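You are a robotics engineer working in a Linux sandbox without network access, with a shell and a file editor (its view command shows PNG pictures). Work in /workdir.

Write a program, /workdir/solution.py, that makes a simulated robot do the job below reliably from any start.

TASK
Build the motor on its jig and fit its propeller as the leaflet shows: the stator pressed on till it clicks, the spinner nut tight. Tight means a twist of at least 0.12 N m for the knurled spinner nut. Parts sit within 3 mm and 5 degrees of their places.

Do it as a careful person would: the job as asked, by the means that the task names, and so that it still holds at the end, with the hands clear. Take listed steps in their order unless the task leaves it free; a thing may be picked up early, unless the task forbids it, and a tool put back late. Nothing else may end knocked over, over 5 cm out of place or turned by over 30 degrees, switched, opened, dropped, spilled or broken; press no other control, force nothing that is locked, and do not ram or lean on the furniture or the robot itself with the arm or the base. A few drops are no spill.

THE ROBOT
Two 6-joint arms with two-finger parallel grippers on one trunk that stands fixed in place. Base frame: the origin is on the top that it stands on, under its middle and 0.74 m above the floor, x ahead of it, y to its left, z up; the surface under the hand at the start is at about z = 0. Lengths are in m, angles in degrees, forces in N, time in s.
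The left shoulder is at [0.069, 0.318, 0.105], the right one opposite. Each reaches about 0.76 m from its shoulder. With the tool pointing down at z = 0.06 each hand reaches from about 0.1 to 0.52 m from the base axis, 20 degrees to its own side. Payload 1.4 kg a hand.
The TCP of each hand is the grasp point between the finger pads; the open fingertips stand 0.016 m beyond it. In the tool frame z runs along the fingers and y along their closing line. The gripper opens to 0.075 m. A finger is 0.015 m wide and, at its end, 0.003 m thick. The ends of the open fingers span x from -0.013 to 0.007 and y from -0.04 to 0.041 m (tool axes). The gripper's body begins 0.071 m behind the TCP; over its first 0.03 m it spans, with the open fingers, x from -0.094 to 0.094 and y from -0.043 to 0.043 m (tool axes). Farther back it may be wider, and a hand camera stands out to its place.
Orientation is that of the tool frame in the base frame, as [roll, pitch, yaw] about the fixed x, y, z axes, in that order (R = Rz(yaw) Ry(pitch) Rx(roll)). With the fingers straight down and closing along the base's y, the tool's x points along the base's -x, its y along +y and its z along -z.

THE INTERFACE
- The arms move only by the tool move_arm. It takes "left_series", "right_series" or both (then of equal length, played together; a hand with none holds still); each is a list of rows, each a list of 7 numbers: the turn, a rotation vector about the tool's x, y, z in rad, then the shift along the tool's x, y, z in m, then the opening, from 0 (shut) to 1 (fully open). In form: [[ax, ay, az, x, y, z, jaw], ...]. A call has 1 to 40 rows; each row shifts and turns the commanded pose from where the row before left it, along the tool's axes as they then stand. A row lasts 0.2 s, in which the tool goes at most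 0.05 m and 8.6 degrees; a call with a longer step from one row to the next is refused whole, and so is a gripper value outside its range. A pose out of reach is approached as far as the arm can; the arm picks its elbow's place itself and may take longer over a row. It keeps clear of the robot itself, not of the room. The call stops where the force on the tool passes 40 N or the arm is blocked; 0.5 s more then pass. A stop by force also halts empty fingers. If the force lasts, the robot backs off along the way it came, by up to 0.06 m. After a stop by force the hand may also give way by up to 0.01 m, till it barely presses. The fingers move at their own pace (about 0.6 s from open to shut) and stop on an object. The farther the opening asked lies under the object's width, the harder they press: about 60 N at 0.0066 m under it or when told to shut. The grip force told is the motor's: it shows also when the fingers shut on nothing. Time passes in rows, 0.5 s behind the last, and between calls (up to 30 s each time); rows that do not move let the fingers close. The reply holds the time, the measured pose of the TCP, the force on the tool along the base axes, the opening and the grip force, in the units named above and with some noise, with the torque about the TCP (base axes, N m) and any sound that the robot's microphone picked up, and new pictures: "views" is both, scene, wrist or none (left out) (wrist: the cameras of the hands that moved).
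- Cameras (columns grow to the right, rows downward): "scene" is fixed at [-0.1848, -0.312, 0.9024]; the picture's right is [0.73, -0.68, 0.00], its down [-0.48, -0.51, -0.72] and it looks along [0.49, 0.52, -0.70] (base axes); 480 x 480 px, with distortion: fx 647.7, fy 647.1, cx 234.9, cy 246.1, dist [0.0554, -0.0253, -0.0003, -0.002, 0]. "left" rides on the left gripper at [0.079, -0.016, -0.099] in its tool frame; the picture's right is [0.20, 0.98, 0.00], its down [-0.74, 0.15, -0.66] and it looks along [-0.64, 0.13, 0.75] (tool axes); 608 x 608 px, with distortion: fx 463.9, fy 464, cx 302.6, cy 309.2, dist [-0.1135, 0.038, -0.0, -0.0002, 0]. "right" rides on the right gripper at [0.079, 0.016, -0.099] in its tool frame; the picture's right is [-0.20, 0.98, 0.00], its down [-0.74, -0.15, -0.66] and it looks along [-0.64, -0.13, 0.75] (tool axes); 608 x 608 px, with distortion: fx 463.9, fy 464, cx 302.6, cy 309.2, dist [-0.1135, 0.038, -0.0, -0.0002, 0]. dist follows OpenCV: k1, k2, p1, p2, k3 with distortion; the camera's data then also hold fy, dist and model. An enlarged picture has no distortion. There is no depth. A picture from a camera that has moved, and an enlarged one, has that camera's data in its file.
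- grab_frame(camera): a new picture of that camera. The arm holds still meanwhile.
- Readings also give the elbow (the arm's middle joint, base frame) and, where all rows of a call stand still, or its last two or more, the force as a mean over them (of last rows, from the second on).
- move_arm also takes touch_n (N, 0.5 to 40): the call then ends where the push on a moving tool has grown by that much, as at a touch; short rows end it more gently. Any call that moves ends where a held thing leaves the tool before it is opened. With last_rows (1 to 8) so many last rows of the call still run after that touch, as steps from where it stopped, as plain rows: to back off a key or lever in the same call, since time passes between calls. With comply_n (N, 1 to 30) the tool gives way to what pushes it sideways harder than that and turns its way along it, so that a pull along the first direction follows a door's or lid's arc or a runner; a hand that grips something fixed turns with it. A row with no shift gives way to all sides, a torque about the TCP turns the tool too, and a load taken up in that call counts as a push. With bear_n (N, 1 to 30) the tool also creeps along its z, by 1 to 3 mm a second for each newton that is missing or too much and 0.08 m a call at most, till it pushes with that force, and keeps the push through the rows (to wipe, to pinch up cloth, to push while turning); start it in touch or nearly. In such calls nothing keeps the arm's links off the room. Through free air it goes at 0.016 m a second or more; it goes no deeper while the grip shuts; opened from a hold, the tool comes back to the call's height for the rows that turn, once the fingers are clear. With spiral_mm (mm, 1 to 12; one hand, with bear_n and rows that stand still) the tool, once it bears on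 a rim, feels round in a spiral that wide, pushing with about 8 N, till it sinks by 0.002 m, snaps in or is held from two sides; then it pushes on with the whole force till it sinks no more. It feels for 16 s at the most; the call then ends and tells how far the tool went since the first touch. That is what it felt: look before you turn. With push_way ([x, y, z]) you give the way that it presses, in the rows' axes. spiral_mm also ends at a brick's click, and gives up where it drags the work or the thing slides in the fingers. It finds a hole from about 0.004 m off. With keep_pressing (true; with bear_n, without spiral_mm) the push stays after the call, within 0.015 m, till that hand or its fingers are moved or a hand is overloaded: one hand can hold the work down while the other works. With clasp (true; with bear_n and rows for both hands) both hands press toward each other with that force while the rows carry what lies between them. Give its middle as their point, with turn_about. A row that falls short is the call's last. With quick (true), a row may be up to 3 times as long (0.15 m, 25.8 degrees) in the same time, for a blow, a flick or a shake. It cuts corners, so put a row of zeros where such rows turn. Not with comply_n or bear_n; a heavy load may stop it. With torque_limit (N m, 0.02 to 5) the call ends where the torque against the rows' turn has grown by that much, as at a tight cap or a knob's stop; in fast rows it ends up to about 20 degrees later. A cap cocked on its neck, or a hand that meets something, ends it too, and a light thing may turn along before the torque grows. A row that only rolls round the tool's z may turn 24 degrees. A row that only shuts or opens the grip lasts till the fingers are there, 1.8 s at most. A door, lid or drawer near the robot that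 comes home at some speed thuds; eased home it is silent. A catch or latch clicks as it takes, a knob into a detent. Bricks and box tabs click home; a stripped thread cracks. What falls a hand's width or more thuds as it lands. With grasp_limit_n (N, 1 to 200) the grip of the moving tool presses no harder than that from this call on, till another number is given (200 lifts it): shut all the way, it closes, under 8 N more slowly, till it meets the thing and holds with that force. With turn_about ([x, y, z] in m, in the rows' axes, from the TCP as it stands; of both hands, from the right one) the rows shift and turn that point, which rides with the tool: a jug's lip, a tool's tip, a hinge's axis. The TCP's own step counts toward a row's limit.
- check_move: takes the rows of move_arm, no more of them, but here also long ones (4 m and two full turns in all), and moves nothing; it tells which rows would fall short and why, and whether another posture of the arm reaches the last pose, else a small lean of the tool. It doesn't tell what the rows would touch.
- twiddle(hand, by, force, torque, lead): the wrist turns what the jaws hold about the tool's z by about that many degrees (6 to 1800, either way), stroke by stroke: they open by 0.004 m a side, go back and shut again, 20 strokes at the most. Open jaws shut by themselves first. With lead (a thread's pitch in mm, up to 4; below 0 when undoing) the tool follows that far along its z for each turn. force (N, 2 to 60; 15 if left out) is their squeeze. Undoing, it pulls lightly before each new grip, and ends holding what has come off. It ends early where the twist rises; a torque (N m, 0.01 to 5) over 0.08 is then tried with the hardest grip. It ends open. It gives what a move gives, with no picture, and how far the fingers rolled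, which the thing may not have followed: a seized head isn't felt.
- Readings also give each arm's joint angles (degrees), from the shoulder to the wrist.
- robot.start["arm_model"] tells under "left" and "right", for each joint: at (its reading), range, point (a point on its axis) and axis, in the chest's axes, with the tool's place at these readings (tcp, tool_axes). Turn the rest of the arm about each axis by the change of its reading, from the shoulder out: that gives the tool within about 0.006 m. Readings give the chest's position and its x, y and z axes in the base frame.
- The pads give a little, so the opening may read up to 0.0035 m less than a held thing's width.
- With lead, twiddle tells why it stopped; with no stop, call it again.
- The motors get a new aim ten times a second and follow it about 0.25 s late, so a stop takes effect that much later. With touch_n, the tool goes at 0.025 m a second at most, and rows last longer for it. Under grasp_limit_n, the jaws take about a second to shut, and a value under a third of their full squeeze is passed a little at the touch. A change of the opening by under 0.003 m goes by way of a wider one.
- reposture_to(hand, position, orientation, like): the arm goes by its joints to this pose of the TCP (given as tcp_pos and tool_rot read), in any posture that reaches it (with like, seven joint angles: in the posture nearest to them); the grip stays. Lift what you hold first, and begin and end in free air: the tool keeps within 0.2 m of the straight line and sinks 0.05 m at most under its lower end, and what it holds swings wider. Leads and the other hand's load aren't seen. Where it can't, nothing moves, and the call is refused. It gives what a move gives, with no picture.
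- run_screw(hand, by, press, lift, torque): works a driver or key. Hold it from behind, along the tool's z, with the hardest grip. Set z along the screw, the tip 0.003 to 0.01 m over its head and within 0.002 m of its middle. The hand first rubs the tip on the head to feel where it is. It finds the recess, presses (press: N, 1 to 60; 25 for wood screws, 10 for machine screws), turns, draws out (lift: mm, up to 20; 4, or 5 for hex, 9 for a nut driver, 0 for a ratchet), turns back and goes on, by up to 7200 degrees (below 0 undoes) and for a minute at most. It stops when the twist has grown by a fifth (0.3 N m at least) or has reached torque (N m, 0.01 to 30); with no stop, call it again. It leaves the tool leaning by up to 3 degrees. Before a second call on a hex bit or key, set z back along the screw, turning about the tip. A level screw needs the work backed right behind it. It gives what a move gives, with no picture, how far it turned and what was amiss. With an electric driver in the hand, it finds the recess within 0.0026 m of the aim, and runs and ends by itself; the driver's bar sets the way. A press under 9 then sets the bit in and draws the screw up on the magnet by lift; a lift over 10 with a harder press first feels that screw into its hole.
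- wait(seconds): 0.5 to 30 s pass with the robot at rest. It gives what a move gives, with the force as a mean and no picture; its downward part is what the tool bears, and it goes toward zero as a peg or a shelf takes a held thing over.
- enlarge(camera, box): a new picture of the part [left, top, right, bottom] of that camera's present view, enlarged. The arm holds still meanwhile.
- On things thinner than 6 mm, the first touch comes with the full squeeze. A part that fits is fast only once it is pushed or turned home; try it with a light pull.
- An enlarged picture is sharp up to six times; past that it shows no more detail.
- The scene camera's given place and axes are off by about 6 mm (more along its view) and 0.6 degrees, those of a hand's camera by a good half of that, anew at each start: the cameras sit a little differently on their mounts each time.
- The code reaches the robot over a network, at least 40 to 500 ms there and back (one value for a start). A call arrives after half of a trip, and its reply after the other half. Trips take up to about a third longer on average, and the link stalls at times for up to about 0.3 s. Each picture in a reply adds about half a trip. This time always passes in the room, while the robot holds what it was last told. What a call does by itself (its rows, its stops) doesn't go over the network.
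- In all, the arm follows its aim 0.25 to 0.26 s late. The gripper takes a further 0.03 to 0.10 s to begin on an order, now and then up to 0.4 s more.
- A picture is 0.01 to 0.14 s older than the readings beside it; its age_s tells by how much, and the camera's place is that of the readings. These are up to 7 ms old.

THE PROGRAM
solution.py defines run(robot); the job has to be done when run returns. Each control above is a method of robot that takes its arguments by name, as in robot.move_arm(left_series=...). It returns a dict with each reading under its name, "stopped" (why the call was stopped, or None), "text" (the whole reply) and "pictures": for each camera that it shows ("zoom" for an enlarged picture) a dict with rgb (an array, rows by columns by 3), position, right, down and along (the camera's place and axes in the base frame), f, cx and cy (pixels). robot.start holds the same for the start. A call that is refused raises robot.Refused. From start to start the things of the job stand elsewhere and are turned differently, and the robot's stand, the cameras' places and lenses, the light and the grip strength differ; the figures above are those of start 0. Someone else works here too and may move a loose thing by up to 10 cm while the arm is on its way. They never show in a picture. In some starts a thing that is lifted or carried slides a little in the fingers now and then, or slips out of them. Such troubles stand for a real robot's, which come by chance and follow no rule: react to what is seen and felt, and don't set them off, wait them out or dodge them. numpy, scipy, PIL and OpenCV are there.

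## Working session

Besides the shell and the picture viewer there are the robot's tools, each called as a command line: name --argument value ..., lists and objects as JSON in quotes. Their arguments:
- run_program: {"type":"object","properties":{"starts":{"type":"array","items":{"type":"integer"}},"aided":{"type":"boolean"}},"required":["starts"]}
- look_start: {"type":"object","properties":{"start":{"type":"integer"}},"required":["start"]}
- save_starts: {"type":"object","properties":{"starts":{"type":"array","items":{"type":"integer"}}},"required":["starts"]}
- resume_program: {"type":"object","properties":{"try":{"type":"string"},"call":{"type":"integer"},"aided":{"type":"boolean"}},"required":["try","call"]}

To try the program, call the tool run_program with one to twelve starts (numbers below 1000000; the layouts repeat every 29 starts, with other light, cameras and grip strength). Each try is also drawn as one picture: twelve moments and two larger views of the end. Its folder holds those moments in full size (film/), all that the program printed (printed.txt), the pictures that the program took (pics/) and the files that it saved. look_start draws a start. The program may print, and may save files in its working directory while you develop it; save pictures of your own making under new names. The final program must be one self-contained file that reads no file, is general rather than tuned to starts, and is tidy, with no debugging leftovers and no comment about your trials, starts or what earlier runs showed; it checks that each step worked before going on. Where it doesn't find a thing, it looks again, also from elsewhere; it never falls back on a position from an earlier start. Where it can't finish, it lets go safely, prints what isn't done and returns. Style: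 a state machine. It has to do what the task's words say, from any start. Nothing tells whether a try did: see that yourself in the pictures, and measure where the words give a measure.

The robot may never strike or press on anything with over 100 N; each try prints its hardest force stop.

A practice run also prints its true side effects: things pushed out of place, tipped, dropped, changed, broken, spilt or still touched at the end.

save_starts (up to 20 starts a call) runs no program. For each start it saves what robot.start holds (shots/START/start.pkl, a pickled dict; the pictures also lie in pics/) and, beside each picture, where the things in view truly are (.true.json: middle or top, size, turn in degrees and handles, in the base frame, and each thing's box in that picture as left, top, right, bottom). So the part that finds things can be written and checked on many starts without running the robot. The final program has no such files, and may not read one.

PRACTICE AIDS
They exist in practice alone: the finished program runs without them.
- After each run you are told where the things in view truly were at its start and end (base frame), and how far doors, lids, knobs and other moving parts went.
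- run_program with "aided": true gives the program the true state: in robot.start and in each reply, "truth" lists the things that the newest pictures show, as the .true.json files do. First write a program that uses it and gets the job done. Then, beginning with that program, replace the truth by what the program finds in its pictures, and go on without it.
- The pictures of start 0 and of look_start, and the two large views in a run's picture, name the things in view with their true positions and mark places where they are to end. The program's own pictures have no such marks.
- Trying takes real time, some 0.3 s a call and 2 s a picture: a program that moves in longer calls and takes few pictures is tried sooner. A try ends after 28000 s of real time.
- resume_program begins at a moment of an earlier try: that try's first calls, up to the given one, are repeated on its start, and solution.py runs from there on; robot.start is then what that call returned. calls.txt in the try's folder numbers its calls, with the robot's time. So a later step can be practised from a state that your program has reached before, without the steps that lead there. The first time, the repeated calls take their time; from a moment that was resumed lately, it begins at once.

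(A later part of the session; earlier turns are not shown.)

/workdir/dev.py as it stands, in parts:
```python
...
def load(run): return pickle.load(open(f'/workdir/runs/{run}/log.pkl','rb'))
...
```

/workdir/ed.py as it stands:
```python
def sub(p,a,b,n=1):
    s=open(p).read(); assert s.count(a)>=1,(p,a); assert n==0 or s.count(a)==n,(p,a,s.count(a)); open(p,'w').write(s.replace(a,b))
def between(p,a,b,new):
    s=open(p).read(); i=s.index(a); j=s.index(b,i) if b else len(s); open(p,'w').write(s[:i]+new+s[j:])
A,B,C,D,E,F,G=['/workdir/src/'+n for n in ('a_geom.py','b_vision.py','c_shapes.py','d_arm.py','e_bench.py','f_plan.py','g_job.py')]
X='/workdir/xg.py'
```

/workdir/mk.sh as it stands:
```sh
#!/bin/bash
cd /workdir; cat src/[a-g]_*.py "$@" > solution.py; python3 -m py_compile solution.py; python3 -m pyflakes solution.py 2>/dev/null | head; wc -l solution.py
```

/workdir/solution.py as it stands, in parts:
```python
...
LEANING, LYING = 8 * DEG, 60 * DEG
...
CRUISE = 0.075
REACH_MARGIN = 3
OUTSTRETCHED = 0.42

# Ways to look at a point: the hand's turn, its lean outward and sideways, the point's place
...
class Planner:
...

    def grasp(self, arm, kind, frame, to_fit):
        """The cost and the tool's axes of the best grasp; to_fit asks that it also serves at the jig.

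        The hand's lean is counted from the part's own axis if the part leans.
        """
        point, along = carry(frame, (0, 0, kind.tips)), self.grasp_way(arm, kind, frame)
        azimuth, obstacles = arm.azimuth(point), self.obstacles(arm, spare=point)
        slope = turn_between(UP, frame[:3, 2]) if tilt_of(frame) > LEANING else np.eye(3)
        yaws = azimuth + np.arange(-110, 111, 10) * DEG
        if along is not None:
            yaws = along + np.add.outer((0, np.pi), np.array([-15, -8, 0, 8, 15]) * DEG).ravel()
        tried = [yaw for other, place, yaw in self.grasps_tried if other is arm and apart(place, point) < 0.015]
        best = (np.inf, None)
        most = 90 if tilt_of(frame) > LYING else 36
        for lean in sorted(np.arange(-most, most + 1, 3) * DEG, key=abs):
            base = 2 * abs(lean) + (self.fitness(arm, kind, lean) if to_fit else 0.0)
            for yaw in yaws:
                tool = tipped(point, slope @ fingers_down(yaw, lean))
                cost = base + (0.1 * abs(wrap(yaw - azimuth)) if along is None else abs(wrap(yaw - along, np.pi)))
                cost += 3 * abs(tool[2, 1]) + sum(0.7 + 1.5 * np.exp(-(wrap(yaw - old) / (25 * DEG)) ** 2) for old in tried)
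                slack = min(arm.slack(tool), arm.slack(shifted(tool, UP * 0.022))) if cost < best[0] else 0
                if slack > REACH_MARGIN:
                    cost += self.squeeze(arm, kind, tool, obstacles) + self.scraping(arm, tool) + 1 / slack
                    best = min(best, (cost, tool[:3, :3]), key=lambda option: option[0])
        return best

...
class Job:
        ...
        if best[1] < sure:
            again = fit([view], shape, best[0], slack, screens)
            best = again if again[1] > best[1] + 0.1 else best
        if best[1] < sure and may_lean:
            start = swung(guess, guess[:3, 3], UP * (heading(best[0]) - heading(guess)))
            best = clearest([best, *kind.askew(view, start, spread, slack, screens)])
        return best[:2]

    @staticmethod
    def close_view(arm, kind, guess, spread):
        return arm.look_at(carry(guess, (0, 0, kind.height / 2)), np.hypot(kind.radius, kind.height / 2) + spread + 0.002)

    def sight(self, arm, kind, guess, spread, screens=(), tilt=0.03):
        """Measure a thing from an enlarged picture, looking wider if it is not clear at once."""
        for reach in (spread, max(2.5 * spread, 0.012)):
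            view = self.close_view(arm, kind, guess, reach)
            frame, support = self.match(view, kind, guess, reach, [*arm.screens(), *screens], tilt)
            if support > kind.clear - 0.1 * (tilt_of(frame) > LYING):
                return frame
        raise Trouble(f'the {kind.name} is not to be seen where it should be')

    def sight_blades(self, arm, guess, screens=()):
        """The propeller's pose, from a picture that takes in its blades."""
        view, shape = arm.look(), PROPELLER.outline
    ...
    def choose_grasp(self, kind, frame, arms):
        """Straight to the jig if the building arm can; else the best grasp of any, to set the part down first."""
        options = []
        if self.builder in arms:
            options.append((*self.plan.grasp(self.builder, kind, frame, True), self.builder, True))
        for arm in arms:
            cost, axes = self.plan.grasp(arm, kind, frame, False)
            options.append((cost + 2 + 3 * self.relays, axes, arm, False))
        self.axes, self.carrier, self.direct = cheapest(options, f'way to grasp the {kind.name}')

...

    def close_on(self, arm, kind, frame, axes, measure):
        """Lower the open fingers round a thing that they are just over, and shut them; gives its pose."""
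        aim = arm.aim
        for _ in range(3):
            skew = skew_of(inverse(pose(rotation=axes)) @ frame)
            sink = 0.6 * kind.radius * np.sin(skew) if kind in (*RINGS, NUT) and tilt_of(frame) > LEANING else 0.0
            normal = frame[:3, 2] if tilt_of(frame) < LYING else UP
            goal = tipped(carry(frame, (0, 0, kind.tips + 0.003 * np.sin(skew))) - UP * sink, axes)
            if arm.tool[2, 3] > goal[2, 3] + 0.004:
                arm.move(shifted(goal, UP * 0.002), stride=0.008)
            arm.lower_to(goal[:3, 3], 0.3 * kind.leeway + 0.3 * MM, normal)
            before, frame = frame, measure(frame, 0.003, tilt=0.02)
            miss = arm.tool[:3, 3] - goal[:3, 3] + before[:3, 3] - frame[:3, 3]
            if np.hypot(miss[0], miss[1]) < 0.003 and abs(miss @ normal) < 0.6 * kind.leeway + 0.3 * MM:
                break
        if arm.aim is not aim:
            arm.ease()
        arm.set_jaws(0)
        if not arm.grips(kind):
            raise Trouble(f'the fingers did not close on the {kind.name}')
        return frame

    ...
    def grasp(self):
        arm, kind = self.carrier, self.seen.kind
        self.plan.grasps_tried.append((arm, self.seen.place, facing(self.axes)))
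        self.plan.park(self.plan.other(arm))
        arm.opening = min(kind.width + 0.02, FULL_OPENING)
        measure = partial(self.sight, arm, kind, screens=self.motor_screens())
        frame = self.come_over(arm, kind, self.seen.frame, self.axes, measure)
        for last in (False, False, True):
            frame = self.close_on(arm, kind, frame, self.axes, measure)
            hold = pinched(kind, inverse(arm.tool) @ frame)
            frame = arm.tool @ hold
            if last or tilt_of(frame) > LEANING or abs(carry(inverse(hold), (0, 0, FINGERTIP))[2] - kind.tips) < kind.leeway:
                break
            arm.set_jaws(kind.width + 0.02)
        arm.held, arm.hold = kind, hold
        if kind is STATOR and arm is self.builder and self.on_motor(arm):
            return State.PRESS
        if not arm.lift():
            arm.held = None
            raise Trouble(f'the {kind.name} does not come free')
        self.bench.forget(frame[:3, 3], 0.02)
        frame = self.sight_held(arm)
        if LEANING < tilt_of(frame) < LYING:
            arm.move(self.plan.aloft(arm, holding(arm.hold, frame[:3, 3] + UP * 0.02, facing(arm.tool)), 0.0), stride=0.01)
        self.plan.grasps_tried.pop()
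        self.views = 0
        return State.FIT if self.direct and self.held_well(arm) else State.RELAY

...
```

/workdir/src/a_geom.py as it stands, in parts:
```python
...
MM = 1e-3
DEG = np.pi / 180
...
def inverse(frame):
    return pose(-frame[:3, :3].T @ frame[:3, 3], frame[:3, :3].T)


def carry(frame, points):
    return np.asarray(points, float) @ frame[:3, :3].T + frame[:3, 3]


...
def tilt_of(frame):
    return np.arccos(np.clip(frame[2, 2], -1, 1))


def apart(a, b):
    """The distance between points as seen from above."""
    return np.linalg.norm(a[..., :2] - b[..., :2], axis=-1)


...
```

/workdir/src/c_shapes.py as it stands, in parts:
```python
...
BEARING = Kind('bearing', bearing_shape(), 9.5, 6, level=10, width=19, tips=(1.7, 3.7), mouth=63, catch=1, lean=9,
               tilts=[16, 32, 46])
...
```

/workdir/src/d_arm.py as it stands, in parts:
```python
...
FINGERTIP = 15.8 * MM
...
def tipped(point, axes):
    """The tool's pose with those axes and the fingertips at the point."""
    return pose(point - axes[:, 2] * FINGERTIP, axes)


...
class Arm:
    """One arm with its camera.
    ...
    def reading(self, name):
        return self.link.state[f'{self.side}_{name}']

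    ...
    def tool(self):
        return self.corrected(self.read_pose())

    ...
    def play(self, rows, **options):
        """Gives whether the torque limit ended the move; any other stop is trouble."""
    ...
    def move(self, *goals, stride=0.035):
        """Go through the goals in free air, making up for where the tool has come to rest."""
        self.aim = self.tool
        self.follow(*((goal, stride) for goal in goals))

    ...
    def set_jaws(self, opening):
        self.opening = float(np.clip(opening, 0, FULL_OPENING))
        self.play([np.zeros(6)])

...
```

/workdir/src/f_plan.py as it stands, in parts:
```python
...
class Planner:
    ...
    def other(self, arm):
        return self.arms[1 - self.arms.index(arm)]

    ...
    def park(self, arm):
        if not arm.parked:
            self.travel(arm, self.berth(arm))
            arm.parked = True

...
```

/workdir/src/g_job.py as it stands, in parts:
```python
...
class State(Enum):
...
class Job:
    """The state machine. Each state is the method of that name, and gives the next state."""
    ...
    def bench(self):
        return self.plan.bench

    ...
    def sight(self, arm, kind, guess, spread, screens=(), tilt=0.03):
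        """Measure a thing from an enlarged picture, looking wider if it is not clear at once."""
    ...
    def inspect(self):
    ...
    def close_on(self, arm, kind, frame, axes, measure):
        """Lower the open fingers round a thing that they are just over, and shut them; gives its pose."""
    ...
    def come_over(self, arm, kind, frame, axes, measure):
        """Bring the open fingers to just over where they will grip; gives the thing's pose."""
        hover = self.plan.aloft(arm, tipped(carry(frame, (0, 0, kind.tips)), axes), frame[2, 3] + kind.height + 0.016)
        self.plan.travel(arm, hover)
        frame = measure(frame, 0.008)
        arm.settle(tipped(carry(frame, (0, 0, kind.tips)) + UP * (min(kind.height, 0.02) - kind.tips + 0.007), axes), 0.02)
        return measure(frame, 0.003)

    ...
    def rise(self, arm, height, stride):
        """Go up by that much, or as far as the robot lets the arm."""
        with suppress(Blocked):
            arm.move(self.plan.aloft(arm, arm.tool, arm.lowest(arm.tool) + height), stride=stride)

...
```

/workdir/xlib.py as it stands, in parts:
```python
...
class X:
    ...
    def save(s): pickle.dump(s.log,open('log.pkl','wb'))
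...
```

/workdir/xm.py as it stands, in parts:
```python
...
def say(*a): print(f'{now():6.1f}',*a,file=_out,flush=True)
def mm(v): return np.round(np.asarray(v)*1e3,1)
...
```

```bash
cd /workdir && cp old/src_v9/*.py src/ && cat src/[a-g]_*.py | md5sum; cat xg.py > xm.py && cat >> xm.py <<'EOF'

_jaws=Arm.set_jaws
LAST=[None]; V=['']
def _jaws2(self,opening):
    if opening==0 and LAST[0] is not None:
        tip=lambda: mm(carry(inverse(LAST[0]),carry(self.tool,(0,0,FINGERTIP))))
        a=tip(); b=None
        if 'soft' in V[0]:
            self.opening=0.0; self.play([np.zeros(6)],grasp_limit_n=7); b=(float(tip()[2]),float(mm(self.reading('grip_width'))),self.reading('finger_force'))
            self.play([np.zeros(6)],grasp_limit_n=200)
        else: _jaws(self,opening)
        say('   SHUT',V[0].ljust(9),'reach',round(apart(self.tool[:3,3],self.base),2),'z',a[2],'->',tip()[2],'w',mm(self.reading('grip_width')),'F',self.reading('finger_force'),'mid',b,'lean',round(-np.arcsin(self.tool[2,0])/DEG))
    else: _jaws(self,opening)
Arm.set_jaws=_jaws2
def _trial(self):
    seen=[s for s in self.bench.sightings if s.kind is BEARING and s.merit>.45]
    seen=sorted(seen,key=lambda s:apart(s.place,self.builder.base))[-2:]
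    self.plan.motor=[]; tips=BEARING.tips
    for s,count in zip(seen[::-1],(9,6)):
        self.seen=s; self.plan.grasps_tried=[]; BEARING.tips=tips
        try:
            if self.inspect() is not State.GRASP: continue
            arm,kind=self.carrier,BEARING
            self.plan.park(self.plan.other(arm)); arm.opening=kind.width+.02
            def measure(*a,**k):
                LAST[0]=self.sight(arm,kind,*a,**k); return LAST[0]
            frame=self.come_over(arm,kind,self.seen.frame,self.axes,measure)
            for n in range(count):
                V[0]=('deep+soft','soft','deep')[n%3]; BEARING.tips=tips-MM*('deep' in V[0])
                try: frame=self.close_on(arm,kind,frame,self.axes,measure)
                except Trouble as t: say('!! T',t)
                arm.set_jaws(.039); arm.move(tipped(carry(frame,(0,0,.013)),self.axes),stride=.01)
                frame=measure(frame,.003)
                if tilt_of(frame)>.15: say('!! tilted'); break
        except Trouble as t: say('!! T2',t)
        LAST[0]=None
        arm=self.carrier; arm.set_jaws(.04); self.rise(arm,.03,.01)
    return State.DONE
Job.find=_trial
EOF
./mk.sh xm.py
```

```text
6d60d20987f63b58c1e1c24f8bf9bf8c  -
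2683 solution.py
```

run_program --starts '[158,100,42,13]' --aided true

```text
start 158: the program ran to its end; ended at 576 s after 296 calls; force stops 0; side effects: none; picture: runs/051_start158/film.png
truly, at the start (base frame, m): motor foot middle [0.417, 0.4, 0.014], turned 135.0 degrees; ball bearing middle [0.588, 0.279, 0.017], turned -135.0 degrees; ball bearing middle [0.514, 0.206, 0.017], turned -135.0 degrees; brass spacer middle [0.551, 0.243, 0.018], turned -135.0 degrees; rotor bell middle [0.392, 0.171, 0.027], turned -44.0 degrees; black propeller middle [0.19, -0.147, 0.019], turned -135.0 degrees; red washer middle [0.477, 0.169, 0.017], turned -135.0 degrees; copper wound stator middle [0.323, 0.223, 0.007], turned 34.0 degrees; leaflet middle [0.432, -0.164, 0.133], turned -122.0 degrees
truly, at the end (base frame, m): ball bearing middle [0.588, 0.279, 0.017], turned -132.0 degrees; ball bearing middle [0.514, 0.206, 0.017], turned -121.0 degrees; brass spacer middle [0.551, 0.243, 0.018], turned -135.0 degrees; rotor bell middle [0.392, 0.171, 0.027], turned -44.0 degrees; black propeller middle [0.19, -0.147, 0.019], turned -135.0 degrees; red washer middle [0.477, 0.169, 0.017], turned -135.0 degrees; copper wound stator middle [0.323, 0.223, 0.007], turned 34.0 degrees; sticky notes middle [0.239, -0.479, 0.005], turned -123.0 degrees; leaflet middle [0.432, -0.164, 0.133], turned -122.0 degrees; ear defenders middle [0.882, 0.221, 0.041], turned -115.0 degrees

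start 100: the program ran to its end; ended at 324 s after 223 calls; force stops 0; side effects: none; picture: runs/051_start100/film.png
truly, at the start (base frame, m): motor foot middle [0.417, 0.4, 0.014], turned 135.0 degrees; ball bearing middle [0.588, 0.279, 0.017], turned -135.0 degrees; ball bearing middle [0.514, 0.206, 0.017], turned -135.0 degrees; brass spacer middle [0.551, 0.243, 0.018], turned -135.0 degrees; rotor bell middle [0.392, 0.171, 0.027], turned -44.0 degrees; black propeller middle [0.19, -0.147, 0.019], turned -135.0 degrees; red washer middle [0.477, 0.169, 0.017], turned -135.0 degrees; copper wound stator middle [0.323, 0.223, 0.007], turned 34.0 degrees; knurled spinner nut middle [0.1, 0.07, 0.013], turned 116.0 degrees; leaflet middle [0.432, -0.164, 0.133], turned -122.0 degrees; sticky notes middle [0.239, -0.479, 0.005], turned -123.0 degrees
truly, at the end (base frame, m): motor foot middle [0.417, 0.4, 0.014], turned 135.0 degrees; ball bearing middle [0.572, 0.277, 0.008], turned -67.0 degrees; ball bearing middle [0.515, 0.206, 0.017], turned -136.0 degrees; brass spacer middle [0.551, 0.243, 0.018], turned -135.0 degrees; rotor bell middle [0.392, 0.171, 0.027], turned -44.0 degrees; black propeller middle [0.19, -0.147, 0.019], turned -135.0 degrees; red washer middle [0.477, 0.169, 0.017], turned -135.0 degrees; copper wound stator middle [0.323, 0.223, 0.007], turned 34.0 degrees; ear defenders middle [0.882, 0.221, 0.041], turned -115.0 degrees; leaflet middle [0.432, -0.164, 0.133], turned -122.0 degrees

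start 42: the program ran to its end; ended at 363 s after 269 calls; force stops 0; side effects: none; picture: runs/051_start42/film.png
truly, at the start (base frame, m): motor foot middle [0.417, 0.4, 0.014], turned 135.0 degrees; ball bearing middle [0.588, 0.279, 0.017], turned -135.0 degrees; ball bearing middle [0.514, 0.206, 0.017], turned -135.0 degrees; brass spacer middle [0.551, 0.243, 0.018], turned -135.0 degrees; rotor bell middle [0.392, 0.171, 0.027], turned -44.0 degrees; black propeller middle [0.19, -0.147, 0.019], turned -135.0 degrees; red washer middle [0.477, 0.169, 0.017], turned -135.0 degrees; copper wound stator middle [0.323, 0.223, 0.007], turned 34.0 degrees; knurled spinner nut middle [0.1, 0.07, 0.013], turned 116.0 degrees; leaflet middle [0.432, -0.164, 0.133], turned -122.0 degrees; sticky notes middle [0.239, -0.479, 0.005], turned -123.0 degrees
truly, at the end (base frame, m): motor foot middle [0.417, 0.4, 0.014], turned 135.0 degrees; ball bearing middle [0.588, 0.28, 0.017], turned -135.0 degrees; ball bearing middle [0.513, 0.206, 0.017], turned -149.0 degrees; brass spacer middle [0.551, 0.243, 0.018], turned -135.0 degrees; rotor bell middle [0.392, 0.171, 0.027], turned -44.0 degrees; black propeller middle [0.19, -0.147, 0.019], turned -135.0 degrees; red washer middle [0.477, 0.169, 0.017], turned -135.0 degrees; copper wound stator middle [0.323, 0.223, 0.007], turned 34.0 degrees; knurled spinner nut middle [0.1, 0.07, 0.013], turned 116.0 degrees; sticky notes middle [0.239, -0.479, 0.005], turned -123.0 degrees; leaflet middle [0.432, -0.164, 0.133], turned -122.0 degrees; ear defenders middle [0.882, 0.221, 0.041], turned -115.0 degrees

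start 13: the program ran to its end; ended at 583 s after 353 calls; force stops 0; side effects: none; picture: runs/051_start13/film.png
truly, at the start (base frame, m): motor foot middle [0.417, 0.4, 0.014], turned 135.0 degrees; ball bearing middle [0.588, 0.279, 0.017], turned -135.0 degrees; ball bearing middle [0.514, 0.206, 0.017], turned -135.0 degrees; brass spacer middle [0.551, 0.243, 0.018], turned -135.0 degrees; rotor bell middle [0.392, 0.171, 0.027], turned -44.0 degrees; black propeller middle [0.19, -0.147, 0.019], turned -135.0 degrees; red washer middle [0.477, 0.169, 0.017], turned -135.0 degrees; copper wound stator middle [0.323, 0.223, 0.007], turned 34.0 degrees; knurled spinner nut middle [0.1, 0.07, 0.013], turned 116.0 degrees; leaflet middle [0.432, -0.164, 0.133], turned -122.0 degrees; sticky notes middle [0.239, -0.479, 0.005], turned -123.0 degrees
truly, at the end (base frame, m): motor foot middle [0.417, 0.4, 0.014], turned 135.0 degrees; ball bearing middle [0.588, 0.279, 0.017], turned -134.0 degrees; ball bearing middle [0.514, 0.206, 0.017], turned -136.0 degrees; brass spacer middle [0.551, 0.243, 0.018], turned -135.0 degrees; rotor bell middle [0.392, 0.171, 0.027], turned -44.0 degrees; black propeller middle [0.19, -0.147, 0.019], turned -135.0 degrees; red washer middle [0.477, 0.169, 0.017], turned -135.0 degrees; copper wound stator middle [0.323, 0.223, 0.007], turned 34.0 degrees; ear defenders middle [0.882, 0.221, 0.041], turned -115.0 degrees; leaflet middle [0.432, -0.164, 0.133], turned -122.0 degrees
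```

```bash
cd /workdir && for s in 158 100 42 13; do echo "== $s"; grep -E "SHUT|!! " runs/051_start$s/out.txt | cut -c1-200; done
```

```text
== 158
 310.3    SHUT deep+soft reach 0.52 z 1.5 -> 5.1 w 17.0 F 51.5 mid (3.6, 17.9, 5.3) lean -9
 322.2    SHUT soft      reach 0.52 z 2.7 -> 1.9 w 17.1 F 51.6 mid (1.9, 18.0, 6.0) lean -9
 336.5    SHUT deep      reach 0.52 z 1.8 -> 0.7 w 17.3 F 51.0 mid None lean -9
 349.6    SHUT deep+soft reach 0.52 z 1.8 -> 4.7 w 17.1 F 51.4 mid (7.9, 17.7, 6.5) lean -9
 377.6    SHUT soft      reach 0.52 z 2.5 -> 4.5 w 17.2 F 46.3 mid (4.4, 18.5, 5.0) lean -9
 387.4    SHUT deep      reach 0.52 z 3.2 -> 7.5 w 0.1 F 36.1 mid None lean -9
 387.4 !! T the fingers did not close on the bearing
 419.7    SHUT deep+soft reach 0.52 z 4.5 -> 6.5 w 0.0 F 10.2 mid (6.4, 0.0, 10.1) lean -9
 419.7 !! T the fingers did not close on the bearing
 438.7    SHUT soft      reach 0.52 z 2.5 -> 3.1 w 17.6 F 47.3 mid (2.4, 18.1, 5.8) lean -9
 448.4    SHUT deep      reach 0.52 z 2.9 -> 2.8 w 17.5 F 51.5 mid None lean -9
 485.0    SHUT deep+soft reach 0.46 z 3.2 -> 2.9 w 17.3 F 48.8 mid (3.4, 18.3, 5.3) lean 3
 497.6    SHUT soft      reach 0.46 z 3.2 -> 6.5 w 0.0 F 3.4 mid (6.4, 0.0, 3.2) lean 3
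 497.6 !! T the fingers did not close on the bearing
 514.8    SHUT deep      reach 0.46 z 1.3 -> 1.7 w 17.3 F 51.7 mid None lean 3
 537.4    SHUT deep+soft reach 0.46 z 1.6 -> 1.1 w 17.3 F 51.1 mid (1.1, 17.9, 6.6) lean 3
 558.4    SHUT soft      reach 0.46 z 2.1 -> 2.3 w 17.7 F 50.8 mid (2.6, 18.2, 5.8) lean 3
 569.5    SHUT deep      reach 0.46 z 1.5 -> 1.5 w 17.3 F 51.0 mid None lean 3
== 100
 138.6    SHUT deep+soft reach 0.53 z 2.2 -> 5.0 w 17.6 F 50.9 mid (6.1, 18.2, 6.3) lean -9
 155.9    SHUT soft      reach 0.52 z 4.2 -> 7.5 w 0.0 F 3.4 mid (7.4, 0.0, 4.0) lean -9
 155.9 !! T the fingers did not close on the bearing
 179.7    SHUT deep      reach 0.52 z 1.8 -> 14.1 w 0.0 F 39.5 mid None lean -10
 179.7 !! T the fingers did not close on the bearing
 181.8 !! tilted
 221.6    SHUT deep+soft reach 0.46 z 0.8 -> 1.8 w 18.0 F 48.6 mid (1.7, 18.7, 6.8) lean 3
 230.8    SHUT soft      reach 0.46 z 3.3 -> 8.5 w 0.2 F 14.8 mid (8.5, 0.2, 15.7) lean 3
 230.8 !! T the fingers did not close on the bearing
 240.0    SHUT deep      reach 0.46 z 1.2 -> 1.3 w 17.9 F 51.0 mid None lean 3
 284.4    SHUT deep+soft reach 0.46 z 1.9 -> 1.7 w 17.6 F 51.2 mid (0.8, 18.5, 8.7) lean 3
 302.0    SHUT soft      reach 0.46 z 2.1 -> -0.2 w 17.8 F 50.8 mid (-0.2, 18.4, 8.0) lean 3
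 318.9    SHUT deep      reach 0.46 z 1.2 -> 1.3 w 17.6 F 51.0 mid None lean 3
== 42
 114.8    SHUT deep+soft reach 0.52 z 3.0 -> 6.0 w 0.0 F 0.5 mid (6.0, 0.0, 0.2) lean -9
 114.8 !! T the fingers did not close on the bearing
 123.9    SHUT soft      reach 0.52 z 3.3 -> 3.9 w 17.4 F 49.6 mid (3.8, 17.9, 5.6) lean -9
 147.5    SHUT deep      reach 0.52 z 3.9 -> 3.8 w 17.5 F 51.1 mid None lean -9
 159.1    SHUT deep+soft reach 0.52 z 2.9 -> 4.0 w 17.2 F 50.4 mid (3.8, 18.2, 6.3) lean -9
 172.4    SHUT soft      reach 0.52 z 3.4 -> 7.7 w 16.8 F 51.3 mid (7.7, 17.7, 6.3) lean -9
 183.7    SHUT deep      reach 0.52 z 2.8 -> -0.1 w 17.1 F 51.0 mid None lean -9
 213.5    SHUT deep+soft reach 0.52 z 2.7 -> 5.4 w 17.3 F 50.5 mid (5.4, 18.0, 6.3) lean -9
 224.5    SHUT soft      reach 0.52 z 3.0 -> 7.8 w 0.0 F 7.6 mid (7.8, 0.0, 7.8) lean -9
 224.5 !! T the fingers did not close on the bearing
 244.1    SHUT deep      reach 0.52 z 1.7 -> 1.4 w 17.4 F 50.9 mid None lean -9
 270.5    SHUT deep+soft reach 0.46 z 3.2 -> 3.9 w 17.6 F 48.3 mid (3.7, 18.0, 5.8) lean 3
 278.2    SHUT soft      reach 0.46 z 3.5 -> 5.6 w 0.2 F 3.3 mid (5.6, 0.2, 3.6) lean 3
 278.2 !! T the fingers did not close on the bearing
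 322.4    SHUT deep      reach 0.46 z 1.7 -> 0.7 w 17.3 F 51.0 mid None lean 3
 331.6    SHUT deep+soft reach 0.46 z 2.0 -> 2.7 w 17.4 F 51.4 mid (2.7, 18.2, 6.3) lean 3
 352.8    SHUT soft      reach 0.46 z 2.5 -> 4.4 w 17.1 F 50.9 mid (4.3, 17.9, 6.6) lean 3
 358.6    SHUT deep      reach 0.46 z 2.7 -> 3.3 w 17.3 F 50.9 mid None lean 3
== 13
 207.3    SHUT deep+soft reach 0.52 z 0.5 -> 4.8 w 1.0 F 0.1 mid (4.7, 1.0, 0.1) lean -9
 207.3 !! T the fingers did not close on the bearing
 238.3    SHUT soft      reach 0.52 z -1.8 -> -1.5 w 17.2 F 50.3 mid (-1.9, 18.0, 6.4) lean -7
 250.6    SHUT deep      reach 0.52 z 1.4 -> -2.1 w 17.8 F 51.3 mid None lean -7
 260.2    SHUT deep+soft reach 0.53 z 3.8 -> 10.8 w 0.2 F 0.7 mid (10.8, 0.2, 1.2) lean -10
 260.2 !! T the fingers did not close on the bearing
 288.2    SHUT soft      reach 0.52 z 3.1 -> -0.8 w 17.2 F 51.2 mid (-0.7, 18.1, 6.2) lean -8
 294.9    SHUT deep      reach 0.52 z 3.2 -> 4.3 w 17.6 F 51.3 mid None lean -9
 317.9    SHUT deep+soft reach 0.52 z 2.4 -> 2.4 w 17.4 F 51.1 mid (2.3, 18.2, 6.7) lean -9
 383.3    SHUT soft      reach 0.52 z 6.0 -> 6.8 w 0.9 F 0.0 mid (6.8, 0.9, 0.0) lean -8
 383.3 !! T the fingers did not close on the bearing
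 389.5    SHUT deep      reach 0.52 z 2.3 -> 4.0 w 17.4 F 50.8 mid None lean -9
 434.9    SHUT deep+soft reach 0.46 z 1.4 -> 1.1 w 17.8 F 50.8 mid (1.0, 18.4, 7.3) lean 2
 461.6    SHUT soft      reach 0.46 z 4.5 -> 3.0 w 17.7 F 44.5 mid (2.9, 18.5, 4.4) lean 3
 482.1    SHUT deep      reach 0.46 z 3.0 -> 3.1 w 17.8 F 51.6 mid None lean 3
 520.8    SHUT deep+soft reach 0.46 z 1.1 -> 0.6 w 18.0 F 47.0 mid (0.6, 18.4, 8.9) lean 3
 571.5    SHUT soft      reach 0.46 z 3.6 -> 2.5 w 17.7 F 50.8 mid (2.4, 18.1, 7.9) lean 3
 577.4    SHUT deep      reach 0.46 z 2.7 -> 3.5 w 17.8 F 51.1 mid None lean 3
```

```bash
cd /workdir && cp old/final_a.py solution.py && md5sum solution.py && for r in 044 045 046 047 048 049 050 051; do echo "$r n=$(ls -d runs/${r}_* | wc -l) first=$(stat -c %y runs/${r}_*/solution.py | sort | head -1 | cut -c12-19) ends=$(stat -c %y runs/${r}_*/film.png | sort | cut -c12-16 | tr '\n' ' ')"; done; tail -qn1 runs/04[78]_*/calls.txt; nproc
python - <<'EOF'
import glob,json,numpy as np,re
for d in sorted(glob.glob('shots/*'),key=lambda p:int(p.split('/')[-1])):
    s=int(d.split('/')[-1])
    if s>=29: continue
    B={}
    for f in glob.glob(d+'/pics/*.true.json'):
        t=json.load(open(f)); t=t if isinstance(t,list) else t.get('things',list(t.values())[0])
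        for x in t:
            c=x.get('centre') or x.get('middle')
            if 'bearing' in x['name'] and c: B[tuple(np.round(c,2))]=c
    print(s,[ (round(np.hypot(c[0]-.06,c[1]-.3),2),round(np.hypot(c[0]-.06,c[1]+.3),2),c[2]) for c in B.values()])
EOF
```

```text
6d60d20987f63b58c1e1c24f8bf9bf8c  solution.py
044 n=8 first=00:06:34 ends=00:00 00:00 00:00 00:00 00:00 00:00 00:00 00:00 
045 n=8 first=00:45:49 ends=00:00 00:00 00:00 00:00 00:00 00:00 00:00 00:00 
046 n=2 first=01:41:27 ends=00:00 00:00 
047 n=8 first=01:55:43 ends=00:00 00:00 00:00 00:00 00:00 00:00 00:00 00:00 
048 n=8 first=02:38:14 ends=00:00 00:00 00:00 00:00 00:00 00:00 00:00 00:00 
049 n=4 first=03:08:25 ends=00:00 00:00 00:00 00:00 
050 n=5 first=03:24:51 ends=00:00 00:00 00:00 00:00 00:00 
051 n=4 first=03:33:56 ends=00:00 00:00 00:00 00:00 
829 1235.8 s move_arm
791 1072.3 s move_arm
679 856.8 s move_arm
848 1045.0 s move_arm
710 909.0 s move_arm
789 1056.6 s move_arm
741 1134.8 s move_arm
826 1078.7 s move_arm
612 784.0 s move_arm
741 1100.9 s move_arm
791 1078.7 s move_arm
655 949.2 s move_arm
411 874.8 s move_arm
809 1058.4 s move_arm
663 1069.0 s move_arm
870 1190.3 s move_arm
2
0 [(np.float64(0.44), np.float64(0.96), 0.017), (np.float64(0.37), np.float64(0.87), 0.017)]
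1 [(np.float64(0.27), np.float64(0.57), 0.017), (np.float64(0.32), np.float64(0.48), 0.017)]
2 [(np.float64(0.31), np.float64(0.64), 0.017), (np.float64(0.34), np.float64(0.55), 0.017)]
3 [(np.float64(0.36), np.float64(0.89), 0.008), (np.float64(0.3), np.float64(0.8), 0.017)]
4 [(np.float64(0.31), np.float64(0.63), 0.013), (np.float64(0.35), np.float64(0.53), 0.008)]
5 [(np.float64(0.31), np.float64(0.73), 0.017), (np.float64(0.31), np.float64(0.64), 0.017)]
6 [(np.float64(0.27), np.float64(0.57), 0.017), (np.float64(0.32), np.float64(0.48), 0.017)]
7 [(np.float64(0.33), np.float64(0.78), 0.017), (np.float64(0.31), np.float64(0.68), 0.017)]
8 [(np.float64(0.34), np.float64(0.56), 0.017), (np.float64(0.38), np.float64(0.48), 0.008)]
9 [(np.float64(0.3), np.float64(0.84), 0.017), (np.float64(0.23), np.float64(0.74), 0.017)]
10 [(np.float64(0.34), np.float64(0.56), 0.017), (np.float64(0.39), np.float64(0.47), 0.017)]
11 [(np.float64(0.31), np.float64(0.73), 0.017), (np.float64(0.31), np.float64(0.64), 0.017)]
12 [(np.float64(0.37), np.float64(0.87), 0.017), (np.float64(0.33), np.float64(0.77), 0.017)]
13 [(np.float64(0.53), np.float64(0.78), 0.017), (np.float64(0.46), np.float64(0.68), 0.017)]
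14 [(np.float64(0.31), np.float64(0.63), 0.012), (np.float64(0.34), np.float64(0.55), 0.017)]
15 [(np.float64(0.33), np.float64(0.85), 0.017), (np.float64(0.28), np.float64(0.75), 0.017)]
16 [(np.float64(0.31), np.float64(0.64), 0.017), (np.float64(0.34), np.float64(0.55), 0.017)]
17 [(np.float64(0.31), np.float64(0.73), 0.017), (np.float64(0.31), np.float64(0.64), 0.017)]
18 [(np.float64(0.41), np.float64(0.92), 0.017), (np.float64(0.35), np.float64(0.83), 0.008)]
19 [(np.float64(0.37), np.float64(0.9), 0.017), (np.float64(0.3), np.float64(0.8), 0.017)]
20 [(np.float64(0.41), np.float64(0.92), 0.017), (np.float64(0.36), np.float64(0.84), 0.008)]
21 [(np.float64(0.31), np.float64(0.63), 0.008), (np.float64(0.34), np.float64(0.55), 0.017)]
22 [(np.float64(0.37), np.float64(0.9), 0.017), (np.float64(0.31), np.float64(0.81), 0.013)]
23 [(np.float64(0.44), np.float64(0.96), 0.017), (np.float64(0.38), np.float64(0.88), 0.013)]
24 [(np.float64(0.31), np.float64(0.73), 0.017), (np.float64(0.31), np.float64(0.64), 0.017)]
25 [(np.float64(0.41), np.float64(0.92), 0.017), (np.float64(0.34), np.float64(0.81), 0.013)]
26 [(np.float64(0.35), np.float64(0.82), 0.017), (np.float64(0.32), np.float64(0.74), 0.012)]
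27 [(np.float64(0.31), np.float64(0.72), 0.008), (np.float64(0.31), np.float64(0.64), 0.017)]
28 [(np.float64(0.31), np.float64(0.64), 0.017), (np.float64(0.34), np.float64(0.56), 0.013)]
```

```bash
cd /workdir && python - <<'EOF'
exec(open('ed.py').read())
sub(F,"REACH_MARGIN = 3\n","REACH_MARGIN = 3\nOUTSTRETCHED, DEEP_GRIP = 0.45, 4.5 * MM\n")
sub(F,'''    def grasp(self, arm, kind, frame, to_fit):
''','''    @staticmethod
    def extra_depth(arm, kind, frame):
        """An outstretched hand may rise as its fingers shut, so it takes a bearing off its peg deeper than fitting allows."""
        on_peg = kind is BEARING and kind.level < frame[2, 3] < 2 * kind.level and tilt_of(frame) < LEANING
        return DEEP_GRIP if on_peg and apart(frame[:3, 3], arm.base) > OUTSTRETCHED else 0.0

    def grasp(self, arm, kind, frame, to_fit):
''')
sub(G,"        if self.builder in arms:\n","        if self.builder in arms and not self.plan.extra_depth(self.builder, kind, frame):\n")
sub(G,"def close_on(self, arm, kind, frame, axes, measure):","def close_on(self, arm, kind, frame, axes, measure, deeper=0.0):")
sub(G,"tilt_of(frame) > LEANING else 0.0\n            normal","tilt_of(frame) > LEANING else deeper\n            normal")
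sub(G,'''        for last in (False, False, True):
            frame = self.close_on(arm, kind, frame, self.axes, measure)
''','''        deeper = self.plan.extra_depth(arm, kind, self.seen.frame)
        for last in (deeper > 0, False, True):
            frame = self.close_on(arm, kind, frame, self.axes, measure, deeper)
''')
EOF
./mk.sh && diff old/final_a.py solution.py; cp solution.py old/final_b.py; md5sum solution.py
```

```text
2532 solution.py
1323a1324
> OUTSTRETCHED, DEEP_GRIP = 0.45, 4.5 * MM
1533a1535,1540
>     @staticmethod
>     def extra_depth(arm, kind, frame):
>         """An outstretched hand may rise as its fingers shut, so it takes a bearing off its peg deeper than fitting allows."""
>         on_peg = kind is BEARING and kind.level < frame[2, 3] < 2 * kind.level and tilt_of(frame) < LEANING
>         return DEEP_GRIP if on_peg and apart(frame[:3, 3], arm.base) > OUTSTRETCHED else 0.0
> 
1960c1967
<         if self.builder in arms:
---
>         if self.builder in arms and not self.plan.extra_depth(self.builder, kind, frame):
2029c2036
<     def close_on(self, arm, kind, frame, axes, measure):
---
>     def close_on(self, arm, kind, frame, axes, measure, deeper=0.0):
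2034c2041
<             sink = 0.6 * kind.radius * np.sin(skew) if kind in (*RINGS, NUT) and tilt_of(frame) > LEANING else 0.0
---
>             sink = 0.6 * kind.radius * np.sin(skew) if kind in (*RINGS, NUT) and tilt_of(frame) > LEANING else deeper
2066,2067c2073,2075
<         for last in (False, False, True):
<             frame = self.close_on(arm, kind, frame, self.axes, measure)
---
>         deeper = self.plan.extra_depth(arm, kind, self.seen.frame)
>         for last in (deeper > 0, False, True):
>             frame = self.close_on(arm, kind, frame, self.axes, measure, deeper)
2683f214f5bf54cf01e21b095da328e8  solution.py
```

run_program --starts '[129,187,216,126]'

```text
start 129: the program ran to its end; ended at 1218 s after 942 calls; force stops 0; side effects: none; picture: runs/052_start129/film.png
truly, at the start (base frame, m): motor foot middle [0.417, 0.4, 0.014], turned 135.0 degrees; ball bearing middle [0.588, 0.279, 0.017], turned -135.0 degrees; ball bearing middle [0.514, 0.206, 0.017], turned -135.0 degrees; brass spacer middle [0.551, 0.243, 0.018], turned -135.0 degrees; rotor bell middle [0.392, 0.171, 0.027], turned -44.0 degrees; black propeller middle [0.19, -0.147, 0.019], turned -135.0 degrees; red washer middle [0.477, 0.169, 0.017], turned -135.0 degrees; copper wound stator middle [0.323, 0.223, 0.007], turned 34.0 degrees; leaflet middle [0.432, -0.164, 0.133], turned -122.0 degrees; sticky notes middle [0.239, -0.479, 0.005], turned -123.0 degrees
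truly, at the end (base frame, m): motor foot middle [0.338, 0.087, 0.049], turned 135.0 degrees; rotor bell middle [0.338, 0.087, 0.064], turned 139.0 degrees; black propeller middle [0.339, 0.087, 0.077], turned 46.0 degrees; red washer middle [0.339, 0.087, 0.084], turned 1.0 degrees; copper wound stator middle [0.338, 0.087, 0.053], turned 32.0 degrees; knurled spinner nut middle [0.338, 0.087, 0.1], turned 60.0 degrees; sticky notes middle [0.239, -0.479, 0.005], turned -123.0 degrees; leaflet middle [0.432, -0.164, 0.133], turned -122.0 degrees
The motor is built and its nut is tight.

start 187: the program ran to its end; ended at 1054 s after 794 calls; force stops 0; side effects: none; picture: runs/052_start187/film.png
truly, at the start (base frame, m): motor foot middle [0.417, 0.4, 0.014], turned 135.0 degrees; ball bearing middle [0.588, 0.279, 0.017], turned -135.0 degrees; ball bearing middle [0.514, 0.206, 0.017], turned -135.0 degrees; brass spacer middle [0.551, 0.243, 0.018], turned -135.0 degrees; rotor bell middle [0.392, 0.171, 0.027], turned -44.0 degrees; black propeller middle [0.19, -0.147, 0.019], turned -135.0 degrees; red washer middle [0.477, 0.169, 0.017], turned -135.0 degrees; copper wound stator middle [0.323, 0.223, 0.007], turned 34.0 degrees; leaflet middle [0.432, -0.164, 0.133], turned -122.0 degrees; sticky notes middle [0.239, -0.479, 0.005], turned -123.0 degrees
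truly, at the end (base frame, m): motor foot middle [0.338, 0.087, 0.049], turned 135.0 degrees; rotor bell middle [0.338, 0.087, 0.064], turned -179.0 degrees; black propeller middle [0.339, 0.087, 0.077], turned 45.0 degrees; red washer middle [0.339, 0.087, 0.084], turned 44.0 degrees; copper wound stator middle [0.338, 0.087, 0.053], turned 34.0 degrees; knurled spinner nut middle [0.338, 0.087, 0.1], turned 82.0 degrees; sticky notes middle [0.239, -0.479, 0.005], turned -123.0 degrees; leaflet middle [0.432, -0.164, 0.133], turned -122.0 degrees
The motor is built and its nut is tight.

start 216: the program ran to its end; ended at 1326 s after 913 calls; force stops 0; side effects: none; picture: runs/052_start216/film.png
truly, at the start (base frame, m): motor foot middle [0.417, 0.4, 0.014], turned 135.0 degrees; ball bearing middle [0.588, 0.279, 0.017], turned -135.0 degrees; ball bearing middle [0.514, 0.206, 0.017], turned -135.0 degrees; brass spacer middle [0.551, 0.243, 0.018], turned -135.0 degrees; rotor bell middle [0.392, 0.171, 0.027], turned -44.0 degrees; black propeller middle [0.19, -0.147, 0.019], turned -135.0 degrees; red washer middle [0.477, 0.169, 0.017], turned -135.0 degrees; copper wound stator middle [0.323, 0.223, 0.007], turned 34.0 degrees; knurled spinner nut middle [0.1, 0.07, 0.013], turned 116.0 degrees; leaflet middle [0.432, -0.164, 0.133], turned -122.0 degrees; sticky notes middle [0.239, -0.479, 0.005], turned -123.0 degrees
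truly, at the end (base frame, m): motor foot middle [0.338, 0.087, 0.049], turned 135.0 degrees; rotor bell middle [0.338, 0.087, 0.064], turned -24.0 degrees; black propeller middle [0.339, 0.087, 0.077], turned -135.0 degrees; red washer middle [0.339, 0.087, 0.084], turned -164.0 degrees; copper wound stator middle [0.338, 0.087, 0.053], turned 34.0 degrees; knurled spinner nut middle [0.338, 0.087, 0.1], turned -100.0 degrees; sticky notes middle [0.239, -0.479, 0.005], turned -123.0 degrees; leaflet middle [0.432, -0.164, 0.133], turned -122.0 degrees
The motor is built and its nut is tight.

start 126: the program ran to its end; ended at 1022 s after 730 calls; force stops 0; side effects: none; picture: runs/052_start126/film.png
truly, at the start (base frame, m): motor foot middle [0.28, -0.027, 0.014], turned 20.0 degrees; ball bearing middle [0.368, 0.163, 0.017], turned -90.0 degrees; ball bearing middle [0.368, 0.059, 0.017], turned -90.0 degrees; brass spacer middle [0.367, 0.095, 0.014], turned -90.0 degrees; rotor bell middle [0.168, -0.14, 0.027], turned 116.0 degrees; black propeller middle [0.388, -0.42, 0.019], turned -90.0 degrees; red washer middle [0.368, 0.007, 0.017], turned -90.0 degrees; copper wound stator middle [0.16, -0.026, 0.007], turned -10.0 degrees; knurled spinner nut middle [0.164, -0.494, 0.013], turned 50.0 degrees; leaflet middle [0.554, -0.186, 0.133], turned -81.0 degrees; ear defenders middle [0.618, 0.33, 0.041], turned -70.0 degrees; sticky notes middle [0.658, -0.62, 0.005], turned -78.0 degrees
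truly, at the end (base frame, m): motor foot middle [0.328, -0.15, 0.049], turned 0.0 degrees; ball bearing middle [0.328, -0.151, 0.06], turned -112.0 degrees; rotor bell middle [0.328, -0.15, 0.064], turned 151.0 degrees; black propeller middle [0.328, -0.15, 0.077], turned 91.0 degrees; red washer middle [0.329, -0.15, 0.084], turned -86.0 degrees; copper wound stator middle [0.328, -0.15, 0.053], turned -50.0 degrees; knurled spinner nut middle [0.328, -0.15, 0.1], turned -65.0 degrees; leaflet middle [0.554, -0.186, 0.133], turned -81.0 degrees
The motor is built and its nut is tight.
```

```bash
cd /workdir && tail -n 12 runs/052_*/printed.txt
```

```text
==> runs/052_start126/printed.txt <==
The motor is built and its nut is tight.

==> runs/052_start129/printed.txt <==
The motor is built and its nut is tight.

==> runs/052_start187/printed.txt <==
The motor is built and its nut is tight.

==> runs/052_start216/printed.txt <==
The motor is built and its nut is tight.
```

```bash
cd /workdir && ls runs/052_start129/film | tail -4; python - <<'EOF'
from PIL import Image
ims=[Image.open(f'runs/052_start{s}/film.png').convert('RGB') for s in (129,187,216,126)]
w,h=ims[0].size; print(w,h)
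k=950/w
out=Image.new('RGB',(1900,2*int(h*k)))
for i,im in enumerate(ims): out.paste(im.resize((950,int(h*k)),Image.LANCZOS),(950*(i%2),int(h*k)*(i//2)))
out.save('m.png')
EOF
md5sum solution.py runs/052_*/solution.py; grep -nE "open\(|pickle|truth|imwrite|TODO|say\(|start [0-9]" solution.py; grep -n "print(" solution.py; tail -n 6 runs/048_start{156,157,159,160,161}/printed.txt
```

```text
08_773s.png
09_905s.png
10_1057s.png
11_1218s.png
1280 1000
2683f214f5bf54cf01e21b095da328e8  solution.py
2683f214f5bf54cf01e21b095da328e8  runs/052_start126/solution.py
2683f214f5bf54cf01e21b095da328e8  runs/052_start129/solution.py
2683f214f5bf54cf01e21b095da328e8  runs/052_start187/solution.py
2683f214f5bf54cf01e21b095da328e8  runs/052_start216/solution.py
2467:        print(f'{state.name}: {trouble}')
2527:        print('Not done: ' + ', '.join(undone) if undone else 'The motor is built and its nut is tight.')
==> runs/048_start156/printed.txt <==
GRASP: the rotor bell is not to be seen where it should be
The motor is built and its nut is tight.

==> runs/048_start157/printed.txt <==
The motor is built and its nut is tight.

==> runs/048_start159/printed.txt <==
GRASP: the brass spacer is not to be seen where it should be
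The motor is built and its nut is tight.

==> runs/048_start160/printed.txt <==
The motor is built and its nut is tight.

==> runs/048_start161/printed.txt <==
GRASP: the brass spacer is not to be seen where it should be
FIT: the right arm was stopped: stopped in row 8 (right hand): the held thing left the tool; the commanded pose is now the measured one
CHECK: the stator is not to be seen on the motor
The motor is built and its nut is tight.
```

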